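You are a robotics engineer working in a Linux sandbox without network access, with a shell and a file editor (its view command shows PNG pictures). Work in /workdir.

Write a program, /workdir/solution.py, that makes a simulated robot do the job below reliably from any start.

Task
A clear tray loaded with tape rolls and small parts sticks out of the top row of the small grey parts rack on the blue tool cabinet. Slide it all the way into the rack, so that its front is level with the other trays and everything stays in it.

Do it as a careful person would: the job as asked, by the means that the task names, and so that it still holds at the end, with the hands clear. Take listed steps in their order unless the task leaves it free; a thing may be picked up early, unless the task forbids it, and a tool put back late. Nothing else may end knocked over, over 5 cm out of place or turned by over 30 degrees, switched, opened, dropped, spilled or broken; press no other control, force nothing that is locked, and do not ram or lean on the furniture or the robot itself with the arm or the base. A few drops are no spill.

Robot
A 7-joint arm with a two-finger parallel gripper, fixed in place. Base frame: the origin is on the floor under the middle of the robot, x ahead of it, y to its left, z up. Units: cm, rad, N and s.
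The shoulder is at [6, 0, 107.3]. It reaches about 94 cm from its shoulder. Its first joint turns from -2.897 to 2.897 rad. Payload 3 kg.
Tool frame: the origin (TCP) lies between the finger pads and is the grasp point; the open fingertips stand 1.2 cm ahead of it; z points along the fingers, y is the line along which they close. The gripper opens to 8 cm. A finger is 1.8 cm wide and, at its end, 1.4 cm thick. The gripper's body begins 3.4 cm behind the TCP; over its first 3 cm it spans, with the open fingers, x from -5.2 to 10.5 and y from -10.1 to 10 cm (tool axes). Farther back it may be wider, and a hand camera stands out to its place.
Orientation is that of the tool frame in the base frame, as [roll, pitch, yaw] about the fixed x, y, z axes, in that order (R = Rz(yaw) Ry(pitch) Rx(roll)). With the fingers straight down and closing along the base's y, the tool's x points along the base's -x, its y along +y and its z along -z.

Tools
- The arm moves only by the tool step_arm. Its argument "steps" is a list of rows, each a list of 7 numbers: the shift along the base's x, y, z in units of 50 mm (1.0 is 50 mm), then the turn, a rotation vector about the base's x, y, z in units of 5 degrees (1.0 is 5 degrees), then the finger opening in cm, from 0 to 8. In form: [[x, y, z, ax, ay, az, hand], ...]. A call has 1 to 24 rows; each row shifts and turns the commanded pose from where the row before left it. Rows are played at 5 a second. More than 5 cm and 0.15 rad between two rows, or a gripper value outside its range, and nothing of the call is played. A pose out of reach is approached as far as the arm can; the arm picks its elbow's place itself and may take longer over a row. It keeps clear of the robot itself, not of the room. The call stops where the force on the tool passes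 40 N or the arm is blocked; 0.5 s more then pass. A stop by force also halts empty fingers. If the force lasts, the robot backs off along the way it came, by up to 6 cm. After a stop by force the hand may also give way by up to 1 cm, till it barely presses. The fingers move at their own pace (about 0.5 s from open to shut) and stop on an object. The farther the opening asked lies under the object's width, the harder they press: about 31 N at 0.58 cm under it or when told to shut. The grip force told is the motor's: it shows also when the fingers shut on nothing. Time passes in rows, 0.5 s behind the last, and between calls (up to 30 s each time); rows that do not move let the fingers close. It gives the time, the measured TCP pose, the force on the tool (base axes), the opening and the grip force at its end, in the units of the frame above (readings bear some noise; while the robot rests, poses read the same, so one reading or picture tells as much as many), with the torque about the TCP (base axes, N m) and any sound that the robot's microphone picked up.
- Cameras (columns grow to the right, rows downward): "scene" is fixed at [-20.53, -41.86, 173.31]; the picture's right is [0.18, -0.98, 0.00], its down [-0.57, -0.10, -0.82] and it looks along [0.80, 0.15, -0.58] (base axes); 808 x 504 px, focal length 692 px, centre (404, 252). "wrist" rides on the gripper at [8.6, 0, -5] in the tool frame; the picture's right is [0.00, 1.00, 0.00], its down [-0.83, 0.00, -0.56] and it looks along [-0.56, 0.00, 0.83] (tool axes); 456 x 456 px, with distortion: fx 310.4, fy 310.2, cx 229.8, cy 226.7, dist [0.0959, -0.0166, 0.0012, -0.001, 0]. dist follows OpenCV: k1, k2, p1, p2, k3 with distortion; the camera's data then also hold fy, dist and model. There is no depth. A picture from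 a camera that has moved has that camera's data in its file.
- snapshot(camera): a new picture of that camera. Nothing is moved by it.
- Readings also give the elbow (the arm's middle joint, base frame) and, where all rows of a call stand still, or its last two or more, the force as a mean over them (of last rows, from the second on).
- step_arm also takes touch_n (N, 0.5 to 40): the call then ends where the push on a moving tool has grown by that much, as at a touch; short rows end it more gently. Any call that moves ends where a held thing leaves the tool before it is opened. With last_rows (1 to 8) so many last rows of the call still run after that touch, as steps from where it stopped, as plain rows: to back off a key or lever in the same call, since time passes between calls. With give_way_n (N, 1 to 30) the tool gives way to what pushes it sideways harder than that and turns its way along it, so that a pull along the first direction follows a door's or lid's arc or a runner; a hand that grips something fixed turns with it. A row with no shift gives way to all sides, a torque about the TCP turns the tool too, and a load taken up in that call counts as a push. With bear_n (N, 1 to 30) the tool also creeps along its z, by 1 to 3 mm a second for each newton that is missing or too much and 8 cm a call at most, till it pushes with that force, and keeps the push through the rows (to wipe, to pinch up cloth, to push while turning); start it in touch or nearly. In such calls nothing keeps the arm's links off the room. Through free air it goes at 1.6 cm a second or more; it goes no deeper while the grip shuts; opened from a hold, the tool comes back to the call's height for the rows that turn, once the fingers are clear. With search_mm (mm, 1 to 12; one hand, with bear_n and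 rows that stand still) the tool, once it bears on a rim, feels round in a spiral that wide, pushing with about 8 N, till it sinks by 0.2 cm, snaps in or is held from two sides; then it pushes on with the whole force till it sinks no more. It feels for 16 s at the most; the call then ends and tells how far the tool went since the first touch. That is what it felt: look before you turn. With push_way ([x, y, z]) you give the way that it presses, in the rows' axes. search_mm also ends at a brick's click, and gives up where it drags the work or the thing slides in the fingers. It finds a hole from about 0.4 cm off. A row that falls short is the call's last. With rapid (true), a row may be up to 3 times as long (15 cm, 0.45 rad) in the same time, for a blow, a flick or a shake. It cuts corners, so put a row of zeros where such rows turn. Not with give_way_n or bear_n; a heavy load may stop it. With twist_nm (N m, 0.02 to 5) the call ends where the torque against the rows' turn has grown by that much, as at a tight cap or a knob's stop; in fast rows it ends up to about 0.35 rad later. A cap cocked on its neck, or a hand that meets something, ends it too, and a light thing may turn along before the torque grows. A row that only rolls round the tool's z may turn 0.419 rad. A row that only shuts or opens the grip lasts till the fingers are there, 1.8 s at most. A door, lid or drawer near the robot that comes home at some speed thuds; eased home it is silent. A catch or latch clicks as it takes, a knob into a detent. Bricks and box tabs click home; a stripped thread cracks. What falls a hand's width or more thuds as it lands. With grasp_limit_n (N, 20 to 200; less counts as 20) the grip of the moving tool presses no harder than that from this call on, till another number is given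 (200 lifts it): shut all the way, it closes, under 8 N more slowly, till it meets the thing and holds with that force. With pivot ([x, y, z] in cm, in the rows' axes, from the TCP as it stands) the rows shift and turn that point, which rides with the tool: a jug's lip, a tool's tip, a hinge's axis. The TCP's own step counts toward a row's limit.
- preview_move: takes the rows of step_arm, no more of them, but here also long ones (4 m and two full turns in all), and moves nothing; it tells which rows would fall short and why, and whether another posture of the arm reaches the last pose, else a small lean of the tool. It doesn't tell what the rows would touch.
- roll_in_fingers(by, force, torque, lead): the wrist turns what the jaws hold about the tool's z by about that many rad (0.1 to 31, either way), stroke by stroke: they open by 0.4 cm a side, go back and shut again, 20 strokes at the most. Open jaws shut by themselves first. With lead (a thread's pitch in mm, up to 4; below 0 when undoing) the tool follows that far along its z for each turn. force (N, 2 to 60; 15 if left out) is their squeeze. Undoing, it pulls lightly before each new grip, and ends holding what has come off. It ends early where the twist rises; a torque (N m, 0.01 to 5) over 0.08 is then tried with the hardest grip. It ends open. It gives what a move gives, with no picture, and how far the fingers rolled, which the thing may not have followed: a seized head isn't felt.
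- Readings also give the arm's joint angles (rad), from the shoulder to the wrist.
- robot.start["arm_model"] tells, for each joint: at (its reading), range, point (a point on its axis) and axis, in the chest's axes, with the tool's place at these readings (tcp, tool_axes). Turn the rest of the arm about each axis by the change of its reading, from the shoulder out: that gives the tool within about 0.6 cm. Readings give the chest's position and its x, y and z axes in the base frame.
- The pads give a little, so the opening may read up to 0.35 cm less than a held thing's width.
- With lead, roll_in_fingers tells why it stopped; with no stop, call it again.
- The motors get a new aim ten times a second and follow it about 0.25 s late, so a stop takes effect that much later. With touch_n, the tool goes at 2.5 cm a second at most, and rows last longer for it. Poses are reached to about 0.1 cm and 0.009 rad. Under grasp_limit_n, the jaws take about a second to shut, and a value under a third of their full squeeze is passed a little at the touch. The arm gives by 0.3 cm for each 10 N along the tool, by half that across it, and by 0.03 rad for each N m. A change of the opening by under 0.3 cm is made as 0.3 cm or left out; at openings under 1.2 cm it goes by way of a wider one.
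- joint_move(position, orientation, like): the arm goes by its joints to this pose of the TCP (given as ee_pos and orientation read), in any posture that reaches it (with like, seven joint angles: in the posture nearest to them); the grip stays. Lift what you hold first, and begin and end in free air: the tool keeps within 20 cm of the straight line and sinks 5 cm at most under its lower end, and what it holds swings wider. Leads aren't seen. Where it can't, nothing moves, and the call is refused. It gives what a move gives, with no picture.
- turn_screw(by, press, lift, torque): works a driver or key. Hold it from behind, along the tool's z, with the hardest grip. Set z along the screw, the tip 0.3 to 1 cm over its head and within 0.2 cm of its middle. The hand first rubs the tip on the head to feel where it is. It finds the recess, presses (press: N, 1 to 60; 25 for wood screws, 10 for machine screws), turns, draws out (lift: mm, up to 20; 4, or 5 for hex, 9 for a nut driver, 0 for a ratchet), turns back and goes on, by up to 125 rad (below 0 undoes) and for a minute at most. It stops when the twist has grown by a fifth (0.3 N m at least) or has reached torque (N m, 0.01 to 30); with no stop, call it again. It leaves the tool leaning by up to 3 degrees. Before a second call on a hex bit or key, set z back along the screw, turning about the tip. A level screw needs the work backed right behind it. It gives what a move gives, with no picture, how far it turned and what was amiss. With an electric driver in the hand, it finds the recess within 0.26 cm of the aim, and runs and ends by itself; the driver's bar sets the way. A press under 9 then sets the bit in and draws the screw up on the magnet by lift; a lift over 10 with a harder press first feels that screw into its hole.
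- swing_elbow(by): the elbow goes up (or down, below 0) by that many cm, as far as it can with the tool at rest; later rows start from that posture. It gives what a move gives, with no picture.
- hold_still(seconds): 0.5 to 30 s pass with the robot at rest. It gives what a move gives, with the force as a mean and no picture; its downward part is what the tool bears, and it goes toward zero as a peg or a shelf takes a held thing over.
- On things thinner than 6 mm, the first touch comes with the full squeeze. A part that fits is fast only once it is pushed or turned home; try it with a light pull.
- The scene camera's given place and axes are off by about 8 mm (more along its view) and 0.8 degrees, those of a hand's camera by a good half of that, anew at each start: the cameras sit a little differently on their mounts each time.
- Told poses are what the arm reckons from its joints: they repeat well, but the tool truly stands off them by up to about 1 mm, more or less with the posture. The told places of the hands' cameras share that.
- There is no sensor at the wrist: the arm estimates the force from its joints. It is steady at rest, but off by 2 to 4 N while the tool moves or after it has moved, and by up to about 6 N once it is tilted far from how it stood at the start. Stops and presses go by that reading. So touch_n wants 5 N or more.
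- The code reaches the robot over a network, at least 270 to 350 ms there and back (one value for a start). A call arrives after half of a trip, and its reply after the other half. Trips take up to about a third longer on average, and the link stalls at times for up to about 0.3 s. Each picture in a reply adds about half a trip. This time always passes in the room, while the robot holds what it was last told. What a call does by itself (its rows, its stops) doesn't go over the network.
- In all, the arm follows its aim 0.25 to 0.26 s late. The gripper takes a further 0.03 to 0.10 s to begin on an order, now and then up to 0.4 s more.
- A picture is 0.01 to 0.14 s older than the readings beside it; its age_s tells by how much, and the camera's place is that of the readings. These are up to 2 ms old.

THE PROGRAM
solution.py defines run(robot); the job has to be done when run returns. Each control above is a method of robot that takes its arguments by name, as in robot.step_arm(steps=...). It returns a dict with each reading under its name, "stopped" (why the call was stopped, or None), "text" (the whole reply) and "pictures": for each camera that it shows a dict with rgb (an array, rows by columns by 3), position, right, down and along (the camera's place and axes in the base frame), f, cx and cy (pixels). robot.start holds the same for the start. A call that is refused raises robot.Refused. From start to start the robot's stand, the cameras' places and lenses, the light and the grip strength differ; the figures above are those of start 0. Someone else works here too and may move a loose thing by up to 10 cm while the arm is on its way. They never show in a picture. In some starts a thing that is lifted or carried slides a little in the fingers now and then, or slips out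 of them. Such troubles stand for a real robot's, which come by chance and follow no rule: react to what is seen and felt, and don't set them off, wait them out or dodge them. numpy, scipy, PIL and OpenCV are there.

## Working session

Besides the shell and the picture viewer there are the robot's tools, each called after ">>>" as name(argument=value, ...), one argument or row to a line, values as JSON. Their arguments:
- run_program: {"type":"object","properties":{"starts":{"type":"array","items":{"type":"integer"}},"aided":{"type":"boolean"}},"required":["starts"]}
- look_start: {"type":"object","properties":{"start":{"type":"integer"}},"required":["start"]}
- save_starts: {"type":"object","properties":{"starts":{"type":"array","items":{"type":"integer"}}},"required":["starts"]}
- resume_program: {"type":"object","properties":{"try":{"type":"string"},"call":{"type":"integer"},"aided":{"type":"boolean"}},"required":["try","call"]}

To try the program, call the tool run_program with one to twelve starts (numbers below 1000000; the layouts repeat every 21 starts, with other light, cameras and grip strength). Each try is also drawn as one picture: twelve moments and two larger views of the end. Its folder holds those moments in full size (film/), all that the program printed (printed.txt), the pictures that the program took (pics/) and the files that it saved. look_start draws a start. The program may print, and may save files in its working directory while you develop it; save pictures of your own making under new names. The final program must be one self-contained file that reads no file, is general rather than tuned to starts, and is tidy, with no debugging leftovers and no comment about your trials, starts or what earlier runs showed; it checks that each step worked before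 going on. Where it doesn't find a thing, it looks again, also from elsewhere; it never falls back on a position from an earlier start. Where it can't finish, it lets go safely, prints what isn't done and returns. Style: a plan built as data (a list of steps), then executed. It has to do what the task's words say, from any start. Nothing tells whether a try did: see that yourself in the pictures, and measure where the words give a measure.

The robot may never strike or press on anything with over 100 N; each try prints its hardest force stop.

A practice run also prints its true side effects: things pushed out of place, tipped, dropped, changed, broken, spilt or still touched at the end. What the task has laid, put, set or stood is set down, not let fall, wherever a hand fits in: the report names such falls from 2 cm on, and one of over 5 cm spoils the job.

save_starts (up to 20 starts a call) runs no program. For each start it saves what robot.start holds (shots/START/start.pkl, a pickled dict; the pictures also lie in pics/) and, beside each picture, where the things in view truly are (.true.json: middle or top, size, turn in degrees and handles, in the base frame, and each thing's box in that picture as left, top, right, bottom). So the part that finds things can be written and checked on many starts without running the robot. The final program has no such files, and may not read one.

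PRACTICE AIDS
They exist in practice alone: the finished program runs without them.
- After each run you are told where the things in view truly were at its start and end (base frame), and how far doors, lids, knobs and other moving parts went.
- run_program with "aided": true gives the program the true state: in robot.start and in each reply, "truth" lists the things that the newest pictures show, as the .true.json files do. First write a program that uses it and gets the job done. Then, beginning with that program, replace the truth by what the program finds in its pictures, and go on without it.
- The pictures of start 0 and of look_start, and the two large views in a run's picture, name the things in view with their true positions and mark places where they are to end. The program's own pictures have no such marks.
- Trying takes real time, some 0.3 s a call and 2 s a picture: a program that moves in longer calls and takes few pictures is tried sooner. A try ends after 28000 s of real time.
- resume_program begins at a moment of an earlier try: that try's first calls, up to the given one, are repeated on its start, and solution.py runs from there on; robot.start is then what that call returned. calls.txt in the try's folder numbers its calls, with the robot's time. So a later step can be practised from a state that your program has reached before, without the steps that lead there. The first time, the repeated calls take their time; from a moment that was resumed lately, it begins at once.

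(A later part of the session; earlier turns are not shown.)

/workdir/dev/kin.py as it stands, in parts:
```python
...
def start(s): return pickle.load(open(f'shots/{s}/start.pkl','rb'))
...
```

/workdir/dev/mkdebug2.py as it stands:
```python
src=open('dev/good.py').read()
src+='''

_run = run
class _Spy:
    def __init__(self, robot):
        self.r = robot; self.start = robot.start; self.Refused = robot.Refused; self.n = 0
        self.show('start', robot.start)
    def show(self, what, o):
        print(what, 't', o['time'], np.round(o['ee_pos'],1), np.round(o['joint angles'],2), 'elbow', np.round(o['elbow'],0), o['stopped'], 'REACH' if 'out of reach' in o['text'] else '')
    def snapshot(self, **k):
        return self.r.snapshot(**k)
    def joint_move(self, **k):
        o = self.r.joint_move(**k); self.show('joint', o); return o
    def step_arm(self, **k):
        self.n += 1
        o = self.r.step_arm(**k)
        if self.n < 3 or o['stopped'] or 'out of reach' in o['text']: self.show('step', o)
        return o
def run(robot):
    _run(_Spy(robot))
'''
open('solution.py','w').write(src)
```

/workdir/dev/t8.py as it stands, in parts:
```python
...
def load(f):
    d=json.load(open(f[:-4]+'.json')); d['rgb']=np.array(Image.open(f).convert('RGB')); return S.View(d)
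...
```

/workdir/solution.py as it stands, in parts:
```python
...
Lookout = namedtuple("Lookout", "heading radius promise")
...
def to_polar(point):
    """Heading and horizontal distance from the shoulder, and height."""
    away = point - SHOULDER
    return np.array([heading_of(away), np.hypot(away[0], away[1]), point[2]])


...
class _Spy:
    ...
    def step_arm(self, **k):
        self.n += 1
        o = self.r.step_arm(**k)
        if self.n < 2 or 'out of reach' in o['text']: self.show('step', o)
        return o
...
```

>>> run_program(
  starts=[3070,3081,3136,3088,3109,3217],
)

```text
start 3070: the program ran to its end; ended at 51 s after 20 calls; force stops 0; side effects: none; picture: runs/022_start3070/film.png
truly, at the start (base frame, cm): top right parts cabinet drawer middle [11.9, 53.5, 119.2], slid to 12.0 (shut 0.0, open 12.5); insulating tape middle [10.1, 49.7, 117.5], turned 0.0 degrees; strap button middle [8.5, 54.3, 117.2], turned -5.0 degrees; insulating tape middle [15.1, 49.1, 117.6], turned 0.0 degrees; strap button middle [11.9, 53.2, 117.2], turned 11.0 degrees; control knob middle [8.4, 57.7, 117.2], turned 0.0 degrees; strap button middle [15.3, 53.5, 117.2], turned 1.0 degrees; control knob middle [11.9, 57.7, 117.2], turned 0.0 degrees; top middle parts cabinet drawer middle [-1.0, 65.5, 119.2], slid to 0.0 (shut 0.0, open 12.5); control knob middle [15.4, 57.7, 117.2], turned 0.0 degrees; top left parts cabinet drawer middle [-13.9, 65.5, 119.2], slid to 0.0 (shut 0.0, open 12.5); string pack middle [-12.2, 38.5, 98.0], turned 9.0 degrees; string pack middle [-12.6, 38.5, 97.2], turned 2.0 degrees; string pack middle [-13.0, 38.5, 96.4], turned -5.0 degrees; middle middle parts cabinet drawer middle [-1.0, 65.5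, 109.5], slid to 0.0 (shut 0.0, open 12.5); polishing cloth middle [9.2, 43.3, 96.1], its own corners [[-0.6, 32.8, 96.2], [19.1, 33.2, 96.1], [18.7, 53.1, 96.1], [-1.0, 52.6, 96.2]], 100% lying open
truly, at the end (base frame, cm): top right parts cabinet drawer middle [11.9, 65.5, 119.2], slid to -0.0 (shut 0.0, open 12.5); insulating tape middle [15.1, 60.9, 117.6], turned 0.0 degrees; insulating tape middle [10.1, 61.4, 117.5], turned 0.0 degrees; strap button middle [15.3, 65.3, 117.2], turned 1.0 degrees; strap button middle [8.5, 66.2, 117.2], turned -5.0 degrees; top middle parts cabinet drawer middle [-1.0, 65.5, 119.2], slid to 0.0 (shut 0.0, open 12.5); control knob middle [11.9, 69.4, 117.2], turned 0.0 degrees; control knob middle [8.4, 69.4, 117.2], turned 0.0 degrees; control knob middle [15.4, 69.4, 117.2], turned 0.0 degrees; middle right parts cabinet drawer middle [11.9, 65.5, 109.5], slid to 0.0 (shut 0.0, open 12.5); bridge saddle middle [15.3, 63.7, 107.1], turned 0.0 degrees; middle middle parts cabinet drawer middle [-1.0, 65.5, 109.5], slid to 0.0 (shut 0.0, open 12.5); bridge saddle middle [11.9, 66.6, 107.1], turned -11.0 degrees; polishing cloth middle [9.2, 43.3, 96.1], its own corners [[-0.6, 32.8, 96.2], [19.1, 33.2, 96.1], [18.7, 53.1, 96.1], [-1.0, 52.6, 96.2]], 100% lying open; top left parts cabinet drawer middle [-13.9, 65.5, 119.2], slid to 0.0 (shut 0.0, open 12.5); bottom right parts cabinet drawer middle [11.9, 65.5, 99.8], slid to 0.0 (shut 0.0, open 12.5)
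truly, parts that move: top right parts cabinet drawer slides from 0 (shut) to 125 (open) mm: 120 at the start, -0 to 120 on the way, -0 at the end; top middle parts cabinet drawer slides from 0 (shut) to 125 (open) mm: 0 at the start, 0 to 0 on the way, 0 at the end; top left parts cabinet drawer slides from 0 (shut) to 125 (open) mm: 0 at the start, 0 to 0 on the way, 0 at the end; middle middle parts cabinet drawer slides from 0 (shut) to 125 (open) mm: 0 at the start, 0 to 0 on the way, 0 at the end; middle right parts cabinet drawer slides from 0 (shut) to 125 (open) mm: 0 at the start, 0 to 0 on the way, 0 at the end; bottom right parts cabinet drawer slides from 0 (shut) to 125 (open) mm: 0 at the start, 0 to 0 on the way, 0 at the end
start t 0.0 [ -5.4  33.1 137. ] [-1.49 -1.45 -0.02  1.47 -1.06  3.12 -2.55] elbow [  3.  30. 119.] None 
step t 2.0 [ -5.4  33.2 140. ] [-1.55 -1.35 -0.06  1.37 -1.19  3.08 -2.75] elbow [  5.  29. 122.] None 
joint t 12.4 [ 10.5  43.8 144. ] [ 1.31 -0.1   0.14  1.19  0.01  2.05 -0.02] elbow [  6.   5. 140.] None 
Done: find the tray.
Done: measure the tray.
Done: line up the fingertips.
Done: push the tray home.
Done: draw the hand back.
Done: check that the tray is level.
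Done: check that it is still loaded.
The tray is in, 0.01 cm from the plane of the other fronts.

start 3081: the program ran to its end; ended at 49 s after 20 calls; force stops 0; side effects: none; picture: runs/022_start3081/film.png
truly, at the start (base frame, cm): top right parts cabinet drawer middle [11.9, 53.5, 119.2], slid to 12.0 (shut 0.0, open 12.5); insulating tape middle [10.1, 49.7, 117.5], turned 0.0 degrees; strap button middle [8.5, 54.3, 117.2], turned -5.0 degrees; insulating tape middle [15.1, 49.1, 117.6], turned 0.0 degrees; strap button middle [11.9, 53.2, 117.2], turned 11.0 degrees; control knob middle [8.4, 57.7, 117.2], turned 0.0 degrees; strap button middle [15.3, 53.5, 117.2], turned 1.0 degrees; control knob middle [11.9, 57.7, 117.2], turned 0.0 degrees; top middle parts cabinet drawer middle [-1.0, 65.5, 119.2], slid to 0.0 (shut 0.0, open 12.5); top left parts cabinet drawer middle [-13.9, 65.5, 119.2], slid to 0.0 (shut 0.0, open 12.5); control knob middle [15.4, 57.7, 117.2], turned 0.0 degrees; string pack middle [-12.2, 38.5, 98.0], turned 9.0 degrees; string pack middle [-12.6, 38.5, 97.2], turned 2.0 degrees; string pack middle [-13.0, 38.5, 96.4], turned -5.0 degrees; middle middle parts cabinet drawer middle [-1.0, 65.5, 109.5], slid to 0.0 (shut 0.0, open 12.5); polishing cloth middle [9.2, 43.3, 96.1], its own corners [[-0.6, 32.8, 96.2], [19.1, 33.2, 96.1], [18.7, 53.1, 96.1], [-1.0, 52.6, 96.2]], 100% lying open
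truly, at the end (base frame, cm): top right parts cabinet drawer middle [11.9, 65.5, 119.2], slid to -0.0 (shut 0.0, open 12.5); insulating tape middle [15.1, 60.9, 117.6], turned 0.0 degrees; insulating tape middle [10.1, 61.5, 117.5], turned 0.0 degrees; strap button middle [11.9, 65.1, 117.2], turned 11.0 degrees; strap button middle [15.3, 65.3, 117.2], turned 1.0 degrees; top middle parts cabinet drawer middle [-1.0, 65.5, 119.2], slid to 0.0 (shut 0.0, open 12.5); control knob middle [11.9, 69.5, 117.2], turned 0.0 degrees; control knob middle [8.4, 69.5, 117.2], turned 0.0 degrees; control knob middle [15.4, 69.5, 117.2], turned 0.0 degrees; middle right parts cabinet drawer middle [11.9, 65.5, 109.5], slid to 0.0 (shut 0.0, open 12.5); bridge saddle middle [15.3, 63.7, 107.1], turned 0.0 degrees; middle middle parts cabinet drawer middle [-1.0, 65.5, 109.5], slid to 0.0 (shut 0.0, open 12.5); bridge saddle middle [11.9, 66.6, 107.1], turned -11.0 degrees; bridge saddle middle [8.5, 68.0, 107.1], turned -2.0 degrees; polishing cloth middle [9.2, 43.3, 96.1], its own corners [[-0.6, 32.8, 96.2], [19.1, 33.2, 96.1], [18.7, 53.1, 96.1], [-1.0, 52.6, 96.2]], 100% lying open; top left parts cabinet drawer middle [-13.9, 65.5, 119.2], slid to 0.0 (shut 0.0, open 12.5)
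truly, parts that move: top right parts cabinet drawer slides from 0 (shut) to 125 (open) mm: 120 at the start, -0 to 120 on the way, -0 at the end; top middle parts cabinet drawer slides from 0 (shut) to 125 (open) mm: 0 at the start, 0 to 0 on the way, 0 at the end; top left parts cabinet drawer slides from 0 (shut) to 125 (open) mm: 0 at the start, 0 to 0 on the way, 0 at the end; middle middle parts cabinet drawer slides from 0 (shut) to 125 (open) mm: 0 at the start, 0 to 0 on the way, 0 at the end; middle right parts cabinet drawer slides from 0 (shut) to 125 (open) mm: 0 at the start, 0 to 0 on the way, 0 at the end; bottom right parts cabinet drawer slides from 0 (shut) to 125 (open) mm: 0 at the start, 0 to 0 on the way, 0 at the end
start t 0.0 [ -5.5  33.1 137.1] [-1.49 -1.45 -0.02  1.46 -1.07  3.12 -2.56] elbow [  3.  30. 119.] None 
step t 1.7 [ -5.4  33.1 139.9] [-1.52 -1.35 -0.03  1.36 -1.18  3.11 -2.71] elbow [  4.  29. 122.] None 
joint t 12.7 [ 10.1  43.8 144. ] [ 1.32 -0.1   0.14  1.19  0.01  2.05 -0.02] elbow [  6.   5. 140.] None 
Done: find the tray.
Done: measure the tray.
Done: line up the fingertips.
Done: push the tray home.
Done: draw the hand back.
Done: check that the tray is level.
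Done: check that it is still loaded.
The tray is in, 0.01 cm from the plane of the other fronts.

start 3136: the program ran to its end; ended at 51 s after 20 calls; force stops 0; side effects: none; picture: runs/022_start3136/film.png
truly, at the start (base frame, cm): top right parts cabinet drawer middle [11.9, 53.5, 119.2], slid to 12.0 (shut 0.0, open 12.5); insulating tape middle [10.1, 49.7, 117.5], turned 0.0 degrees; strap button middle [8.5, 54.3, 117.2], turned -5.0 degrees; insulating tape middle [15.1, 49.1, 117.6], turned 0.0 degrees; strap button middle [11.9, 53.2, 117.2], turned 11.0 degrees; control knob middle [8.4, 57.7, 117.2], turned 0.0 degrees; strap button middle [15.3, 53.5, 117.2], turned 1.0 degrees; control knob middle [11.9, 57.7, 117.2], turned 0.0 degrees; top middle parts cabinet drawer middle [-1.0, 65.5, 119.2], slid to 0.0 (shut 0.0, open 12.5); control knob middle [15.4, 57.7, 117.2], turned 0.0 degrees; string pack middle [-12.2, 38.5, 98.0], turned 9.0 degrees; string pack middle [-12.6, 38.5, 97.2], turned 2.0 degrees; middle middle parts cabinet drawer middle [-1.0, 65.5, 109.5], slid to 0.0 (shut 0.0, open 12.5); string pack middle [-13.0, 38.5, 96.4], turned -5.0 degrees
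truly, at the end (base frame, cm): top right parts cabinet drawer middle [11.9, 65.5, 119.2], slid to -0.0 (shut 0.0, open 12.5); insulating tape middle [15.1, 60.8, 117.6], turned 0.0 degrees; insulating tape middle [10.1, 61.4, 117.5], turned 0.0 degrees; strap button middle [11.9, 65.0, 117.2], turned 11.0 degrees; strap button middle [8.5, 66.1, 117.2], turned -5.0 degrees; top middle parts cabinet drawer middle [-1.0, 65.5, 119.2], slid to 0.0 (shut 0.0, open 12.5); control knob middle [11.9, 69.4, 117.2], turned 0.0 degrees; control knob middle [8.4, 69.4, 117.2], turned 0.0 degrees; control knob middle [15.4, 69.4, 117.2], turned 0.0 degrees; middle right parts cabinet drawer middle [11.9, 65.5, 109.5], slid to 0.0 (shut 0.0, open 12.5); bridge saddle middle [15.3, 63.7, 107.1], turned 0.0 degrees; middle middle parts cabinet drawer middle [-1.0, 65.5, 109.5], slid to 0.0 (shut 0.0, open 12.5); bridge saddle middle [11.9, 66.6, 107.1], turned -11.0 degrees; polishing cloth middle [9.2, 43.3, 96.1], its own corners [[-0.6, 32.8, 96.2], [19.1, 33.2, 96.1], [18.7, 53.1, 96.1], [-1.0, 52.6, 96.2]], 100% lying open; top left parts cabinet drawer middle [-13.9, 65.5, 119.2], slid to 0.0 (shut 0.0, open 12.5); bottom right parts cabinet drawer middle [11.9, 65.5, 99.8], slid to 0.0 (shut 0.0, open 12.5)
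truly, parts that move: top right parts cabinet drawer slides from 0 (shut) to 125 (open) mm: 120 at the start, -0 to 120 on the way, -0 at the end; top middle parts cabinet drawer slides from 0 (shut) to 125 (open) mm: 0 at the start, 0 to 0 on the way, 0 at the end; middle middle parts cabinet drawer slides from 0 (shut) to 125 (open) mm: 0 at the start, 0 to 0 on the way, 0 at the end; middle right parts cabinet drawer slides from 0 (shut) to 125 (open) mm: 0 at the start, 0 to 0 on the way, 0 at the end; top left parts cabinet drawer slides from 0 (shut) to 125 (open) mm: 0 at the start, 0 to 0 on the way, 0 at the end; bottom right parts cabinet drawer slides from 0 (shut) to 125 (open) mm: 0 at the start, 0 to 0 on the way, 0 at the end
start t 0.0 [ -4.   33.4 139.1] [-1.54 -1.38 -0.02  1.39 -1.13  3.12 -2.67] elbow [  5.  30. 121.] None 
step t 1.4 [ -4.   33.4 140. ] [-1.56 -1.35 -0.03  1.36 -1.18  3.11 -2.74] elbow [  5.  29. 122.] None 
joint t 11.5 [ 10.2  43.9 144. ] [ 1.29 -0.1   0.16  1.18  0.02  2.06 -0.02] elbow [  6.   5. 140.] None 
Done: find the tray.
Done: measure the tray.
Done: line up the fingertips.
Done: push the tray home.
Done: draw the hand back.
Done: check that the tray is level.
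Done: check that it is still loaded.
The tray is in, 0.00 cm from the plane of the other fronts.

start 3088: the program ran to its end; ended at 57 s after 26 calls; force stops 0; side effects: none; picture: runs/022_start3088/film.png
truly, at the start (base frame, cm): top right parts cabinet drawer middle [11.9, 53.5, 119.2], slid to 12.0 (shut 0.0, open 12.5); top left parts cabinet drawer middle [-13.9, 65.5, 119.2], slid to 0.0 (shut 0.0, open 12.5); string nut middle [-13.9, 63.2, 116.8], turned 10.0 degrees; string nut middle [-10.5, 63.4, 116.8], turned -2.0 degrees; middle left parts cabinet drawer middle [-13.9, 65.5, 109.5], slid to 0.0 (shut 0.0, open 12.5); top middle parts cabinet drawer middle [-1.0, 65.5, 119.2], slid to 0.0 (shut 0.0, open 12.5); middle middle parts cabinet drawer middle [-1.0, 65.5, 109.5], slid to 0.0 (shut 0.0, open 12.5); strap button middle [8.5, 54.3, 117.2], turned -5.0 degrees; control knob middle [8.4, 57.7, 117.2], turned 0.0 degrees; bottom left parts cabinet drawer middle [-13.9, 65.5, 99.8], slid to 0.0 (shut 0.0, open 12.5); insulating tape middle [10.1, 49.7, 117.5], turned 0.0 degrees; string pack middle [-12.2, 38.5, 98.0], turned 9.0 degrees; string pack middle [-12.6, 38.5, 97.2], turned 2.0 degrees; strap button middle [11.9, 53.2, 117.2], turned 11.0 degrees; string pack middle [-13.0, 38.5, 96.4], turned -5.0 degrees; control knob middle [11.9, 57.7, 117.2], turned 0.0 degrees
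truly, at the end (base frame, cm): top right parts cabinet drawer middle [11.9, 65.5, 119.2], slid to -0.0 (shut 0.0, open 12.5); insulating tape middle [15.1, 61.0, 117.6], turned 0.0 degrees; insulating tape middle [10.1, 61.6, 117.5], turned 0.0 degrees; top middle parts cabinet drawer middle [-1.0, 65.5, 119.2], slid to 0.0 (shut 0.0, open 12.5); control knob middle [11.9, 69.6, 117.2], turned 0.0 degrees; control knob middle [8.4, 69.6, 117.2], turned 0.0 degrees; control knob middle [15.4, 69.6, 117.2], turned 0.0 degrees; middle right parts cabinet drawer middle [11.9, 65.5, 109.5], slid to 0.0 (shut 0.0, open 12.5); bridge saddle middle [15.3, 63.7, 107.1], turned 0.0 degrees; middle middle parts cabinet drawer middle [-1.0, 65.5, 109.5], slid to 0.0 (shut 0.0, open 12.5); bridge saddle middle [11.9, 66.6, 107.1], turned -11.0 degrees; polishing cloth middle [9.2, 43.3, 96.1], its own corners [[-0.6, 32.8, 96.2], [19.1, 33.2, 96.1], [18.7, 53.1, 96.1], [-1.0, 52.6, 96.2]], 100% lying open; string nut middle [-13.9, 63.2, 116.8], turned 10.0 degrees; top left parts cabinet drawer middle [-13.9, 65.5, 119.2], slid to 0.0 (shut 0.0, open 12.5); bottom right parts cabinet drawer middle [11.9, 65.5, 99.8], slid to 0.0 (shut 0.0, open 12.5); fret wire middle [8.5, 62.6, 97.3], turned 13.0 degrees
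truly, parts that move: top right parts cabinet drawer slides from 0 (shut) to 125 (open) mm: 120 at the start, -0 to 120 on the way, -0 at the end; top left parts cabinet drawer slides from 0 (shut) to 125 (open) mm: 0 at the start, 0 to 0 on the way, 0 at the end; middle left parts cabinet drawer slides from 0 (shut) to 125 (open) mm: 0 at the start, 0 to 0 on the way, 0 at the end; top middle parts cabinet drawer slides from 0 (shut) to 125 (open) mm: 0 at the start, 0 to 0 on the way, 0 at the end; middle middle parts cabinet drawer slides from 0 (shut) to 125 (open) mm: 0 at the start, 0 to 0 on the way, 0 at the end; bottom left parts cabinet drawer slides from 0 (shut) to 125 (open) mm: 0 at the start, 0 to 0 on the way, 0 at the end; kitchen scale tare button slides from 0 (shut) to 2 (open) mm: -0 at the start, -0 to -0 on the way, -0 at the end; middle right parts cabinet drawer slides from 0 (shut) to 125 (open) mm: 0 at the start, 0 to 0 on the way, 0 at the end
start t 0.0 [-24.1  50.5 132.1] [ 1.3   0.99  2.04  1.08 -1.19  2.2  -3.64] elbow [  5.  25. 128.] None 
step t 1.5 [-24.   50.5 133.7] [ 1.5   1.14  2.33  0.97 -1.58  2.42 -3.64] elbow [  2.  27. 126.] None REACH
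joint t 7.4 [ 15.9  34.6 144. ] [ 1.22 -0.36  0.04  1.45  0.02  2.04 -0.02] elbow [  4.  -3. 140.] None 
joint t 19.5 [  8.9  35.9 144. ] [ 1.52 -0.36 -0.02  1.45 -0.01  2.04  0.01] elbow [  6.  -3. 140.] None 
Done: find the tray.
Done: measure the tray.
Done: line up the fingertips.
Done: push the tray home.
Done: draw the hand back.
Done: check that the tray is level.
Done: check that it is still loaded.
The tray is in, 0.02 cm from the plane of the other fronts.

start 3109: the program ran to its end; ended at 44 s after 19 calls; force stops 0; side effects: none; picture: runs/022_start3109/film.png
truly, at the start (base frame, cm): top right parts cabinet drawer middle [11.9, 53.5, 119.2], slid to 12.0 (shut 0.0, open 12.5); insulating tape middle [10.1, 49.7, 117.5], turned 0.0 degrees; strap button middle [8.5, 54.3, 117.2], turned -5.0 degrees; control knob middle [8.4, 57.7, 117.2], turned 0.0 degrees; top middle parts cabinet drawer middle [-1.0, 65.5, 119.2], slid to 0.0 (shut 0.0, open 12.5); strap button middle [11.9, 53.2, 117.2], turned 11.0 degrees; string nut middle [-10.5, 63.4, 116.8], turned -2.0 degrees; control knob middle [11.9, 57.7, 117.2], turned 0.0 degrees; insulating tape middle [15.1, 49.1, 117.6], turned 0.0 degrees; strap button middle [15.3, 53.5, 117.2], turned 1.0 degrees; top left parts cabinet drawer middle [-13.9, 65.5, 119.2], slid to 0.0 (shut 0.0, open 12.5); control knob middle [15.4, 57.7, 117.2], turned 0.0 degrees; middle middle parts cabinet drawer middle [-1.0, 65.5, 109.5], slid to 0.0 (shut 0.0, open 12.5); middle left parts cabinet drawer middle [-13.9, 65.5, 109.5], slid to 0.0 (shut 0.0, open 12.5); middle right parts cabinet drawer middle [11.9, 65.5, 109.5], slid to 0.0 (shut 0.0, open 12.5); bottom middle parts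 cabinet drawer middle [-1.0, 65.5, 99.8], slid to 0.0 (shut 0.0, open 12.5)
truly, at the end (base frame, cm): top right parts cabinet drawer middle [11.9, 65.5, 119.2], slid to -0.0 (shut 0.0, open 12.5); insulating tape middle [15.1, 60.9, 117.6], turned 0.0 degrees; insulating tape middle [10.1, 61.4, 117.5], turned 0.0 degrees; strap button middle [11.9, 65.1, 117.2], turned 11.0 degrees; strap button middle [8.5, 66.2, 117.2], turned -5.0 degrees; top middle parts cabinet drawer middle [-1.0, 65.5, 119.2], slid to 0.0 (shut 0.0, open 12.5); control knob middle [11.9, 69.4, 117.2], turned 0.0 degrees; control knob middle [8.4, 69.4, 117.2], turned 0.0 degrees; control knob middle [15.4, 69.4, 117.2], turned 0.0 degrees; middle right parts cabinet drawer middle [11.9, 65.5, 109.5], slid to 0.0 (shut 0.0, open 12.5); bridge saddle middle [15.3, 63.7, 107.1], turned 0.0 degrees; bridge saddle middle [11.9, 66.6, 107.1], turned -11.0 degrees; middle middle parts cabinet drawer middle [-1.0, 65.5, 109.5], slid to 0.0 (shut 0.0, open 12.5); polishing cloth middle [9.2, 43.3, 96.1], its own corners [[-0.6, 32.8, 96.2], [19.1, 33.2, 96.1], [18.7, 53.1, 96.1], [-1.0, 52.6, 96.2]], 100% lying open; top left parts cabinet drawer middle [-13.9, 65.5, 119.2], slid to 0.0 (shut 0.0, open 12.5); bottom right parts cabinet drawer middle [11.9, 65.5, 99.8], slid to 0.0 (shut 0.0, open 12.5)
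truly, parts that move: top right parts cabinet drawer slides from 0 (shut) to 125 (open) mm: 120 at the start, -0 to 120 on the way, -0 at the end; top middle parts cabinet drawer slides from 0 (shut) to 125 (open) mm: 0 at the start, 0 to 0 on the way, 0 at the end; top left parts cabinet drawer slides from 0 (shut) to 125 (open) mm: 0 at the start, 0 to 0 on the way, 0 at the end; middle middle parts cabinet drawer slides from 0 (shut) to 125 (open) mm: 0 at the start, 0 to 0 on the way, 0 at the end; middle left parts cabinet drawer slides from 0 (shut) to 125 (open) mm: 0 at the start, 0 to 0 on the way, 0 at the end; middle right parts cabinet drawer slides from 0 (shut) to 125 (open) mm: 0 at the start, 0 to 0 on the way, 0 at the end; bottom middle parts cabinet drawer slides from 0 (shut) to 125 (open) mm: 0 at the start, 0 to 0 on the way, 0 at the end; kitchen scale tare button slides from 0 (shut) to 2 (open) mm: -0 at the start, -0 to -0 on the way, -0 at the end
start t 0.0 [ -2.6  48.5 134.8] [ 2.58 -0.16 -0.73  1.48 -0.11  1.78  1.83] elbow [  8.   5. 139.] None 
step t 2.4 [ -2.6  48.4 136.5] [ 2.82 -0.17 -0.94  1.4  -0.14  1.84  1.86] elbow [  8.   6. 139.] None REACH
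joint t 5.9 [  9.2  35.8 144. ] [ 1.53 -0.35 -0.03  1.45 -0.01  2.05  0.01] elbow [  6.  -3. 140.] None 
Done: find the tray.
Done: measure the tray.
Done: line up the fingertips.
Done: push the tray home.
Done: draw the hand back.
Done: check that the tray is level.
Done: check that it is still loaded.
The tray is in, 0.01 cm from the plane of the other fronts.

start 3217: the program ran to its end; ended at 47 s after 19 calls; force stops 0; side effects: none; picture: runs/022_start3217/film.png
truly, at the start (base frame, cm): top right parts cabinet drawer middle [11.9, 53.5, 119.2], slid to 12.0 (shut 0.0, open 12.5); top left parts cabinet drawer middle [-13.9, 65.5, 119.2], slid to 0.0 (shut 0.0, open 12.5); string nut middle [-13.9, 63.2, 116.8], turned 10.0 degrees; string nut middle [-10.5, 63.4, 116.8], turned -2.0 degrees; top middle parts cabinet drawer middle [-1.0, 65.5, 119.2], slid to 0.0 (shut 0.0, open 12.5); middle left parts cabinet drawer middle [-13.9, 65.5, 109.5], slid to 0.0 (shut 0.0, open 12.5); strap button middle [8.5, 54.3, 117.2], turned -5.0 degrees; insulating tape middle [10.1, 49.7, 117.5], turned 0.0 degrees; control knob middle [8.4, 57.7, 117.2], turned 0.0 degrees; strap button middle [11.9, 53.2, 117.2], turned 11.0 degrees; string pack middle [-12.2, 38.5, 98.0], turned 9.0 degrees; middle middle parts cabinet drawer middle [-1.0, 65.5, 109.5], slid to 0.0 (shut 0.0, open 12.5); control knob middle [11.9, 57.7, 117.2], turned 0.0 degrees; string pack middle [-12.6, 38.5, 97.2], turned 2.0 degrees; insulating tape middle [15.1, 49.1, 117.6], turned 0.0 degrees; string pack middle [-13.0, 38.5, 96.4], turned -5.0 degrees
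truly, at the end (base frame, cm): top right parts cabinet drawer middle [11.9, 65.5, 119.2], slid to -0.0 (shut 0.0, open 12.5); insulating tape middle [15.1, 61.1, 117.6], turned 0.0 degrees; insulating tape middle [10.1, 61.7, 117.5], turned 0.0 degrees; strap button middle [8.5, 66.3, 117.2], turned -5.0 degrees; top middle parts cabinet drawer middle [-1.0, 65.5, 119.2], slid to 0.0 (shut 0.0, open 12.5); control knob middle [11.9, 69.6, 117.2], turned 0.0 degrees; control knob middle [8.4, 69.6, 117.2], turned 0.0 degrees; control knob middle [15.4, 69.6, 117.2], turned 0.0 degrees; middle right parts cabinet drawer middle [11.9, 65.5, 109.5], slid to 0.0 (shut 0.0, open 12.5); bridge saddle middle [15.3, 63.7, 107.1], turned 0.0 degrees; middle middle parts cabinet drawer middle [-1.0, 65.5, 109.5], slid to 0.0 (shut 0.0, open 12.5); bridge saddle middle [11.9, 66.6, 107.1], turned -11.0 degrees; polishing cloth middle [9.2, 43.3, 96.1], its own corners [[-0.6, 32.8, 96.2], [19.1, 33.2, 96.1], [18.7, 53.1, 96.1], [-1.0, 52.6, 96.2]], 100% lying open; top left parts cabinet drawer middle [-13.9, 65.5, 119.2], slid to 0.0 (shut 0.0, open 12.5); bottom right parts cabinet drawer middle [11.9, 65.5, 99.8], slid to 0.0 (shut 0.0, open 12.5); fret wire middle [8.5, 62.6, 97.3], turned 13.0 degrees
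truly, parts that move: top right parts cabinet drawer slides from 0 (shut) to 125 (open) mm: 120 at the start, -0 to 120 on the way, -0 at the end; top left parts cabinet drawer slides from 0 (shut) to 125 (open) mm: 0 at the start, 0 to 0 on the way, 0 at the end; top middle parts cabinet drawer slides from 0 (shut) to 125 (open) mm: 0 at the start, 0 to 0 on the way, 0 at the end; middle left parts cabinet drawer slides from 0 (shut) to 125 (open) mm: 0 at the start, 0 to 0 on the way, 0 at the end; middle middle parts cabinet drawer slides from 0 (shut) to 125 (open) mm: 0 at the start, 0 to 0 on the way, 0 at the end; middle right parts cabinet drawer slides from 0 (shut) to 125 (open) mm: 0 at the start, 0 to 0 on the way, 0 at the end; bottom right parts cabinet drawer slides from 0 (shut) to 125 (open) mm: 0 at the start, 0 to 0 on the way, 0 at the end
start t 0.0 [-22.   43.3 139. ] [ 1.27  0.91  2.19  1.07 -1.12  2.34 -3.55] elbow [  6.  23. 130.] None 
step t 1.9 [-22.   43.2 140. ] [ 1.3   0.88  2.16  1.   -1.12  2.35 -3.58] elbow [  5.  22. 131.] None 
joint t 8.6 [  7.6  36.  144. ] [ 1.51 -0.35  0.01  1.45  0.    2.05 -0.  ] elbow [  6.  -3. 140.] None 
Done: find the tray.
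Done: measure the tray.
Done: line up the fingertips.
Done: push the tray home.
Done: draw the hand back.
Done: check that the tray is level.
Done: check that it is still loaded.
The tray is in, 0.02 cm from the plane of the other fronts.
```

```bash
cd /workdir && python3 - <<'EOF'
import sys,glob,pickle,json; sys.path.insert(0,'dev')
import numpy as np, good as S
rows=[]
for p in glob.glob('shots/*/start.pkl'):
    s=int(p.split('/')[1]); d=pickle.load(open(p,'rb'))
    t=None
    for tf in glob.glob(f'shots/{s}/pics/*.true.json'):
        for th in json.load(open(tf))['things']:
            if 'top right' in th['name']: t=th
    h=np.degrees(S.to_polar(np.array(t['centre'],float))[0]); a=np.degrees(S.to_polar(np.array(d['ee_pos']))[0])
    rows.append((round(h),round(a-h),s))
for h in sorted({r[0] for r in rows}):
    r=sorted(x[1:] for x in rows if x[0]==h); print(h,r[:3],r[-3:])
EOF
python3 dev/mkdebug2.py && cat >> solution.py <<'EOF'

_looks = roll_lookouts
def run(robot):
    global roll_lookouts
    mode = int(abs(robot.start['ee_pos'][0]) * 100) % 2
    print('MODE', ['blind', 'false hint'][mode])
    here = to_polar(np.array(robot.start['ee_pos']))[0]
    first = [True]
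    def fake(views):
        if mode == 0:
            return []
        if first[0]:
            first[0] = False
            best = max(_looks(views), key=lambda l: l.promise)
            return [Lookout(best.heading - 1.0, 28.0, 0.9)]
        return _looks(views)
    roll_lookouts = fake
    _run(_Spy(robot))
EOF
sed -i "s/        if self.n < 2 or 'out of reach' in o\['text'\]: self.show('step', o)/XX/; s/        if self.n < 3 or o\['stopped'\] or 'out of reach' in o\['text'\]: self.show('step', o)/        if 'out of reach' in o['text']: self.show('step', o)/" solution.py; python3 -c "import solution"
```

```text
-62 [(-48, 17), (-47, 3019), (-41, 501)] [(34, 16), (40, 3017), (46, 3020)]
-57 [(-49, 3033), (-36, 9), (-35, 12)] [(27, 3009), (31, 0), (39, 3006)]
47 [(-43, 3068), (-43, 3107), (-43, 3149)] [(45, 3191), (48, 3110), (49, 3047)]
84 [(-45, 25), (-44, 3144), (-42, 3205)] [(40, 3010), (40, 3244), (42, 21015)]
```

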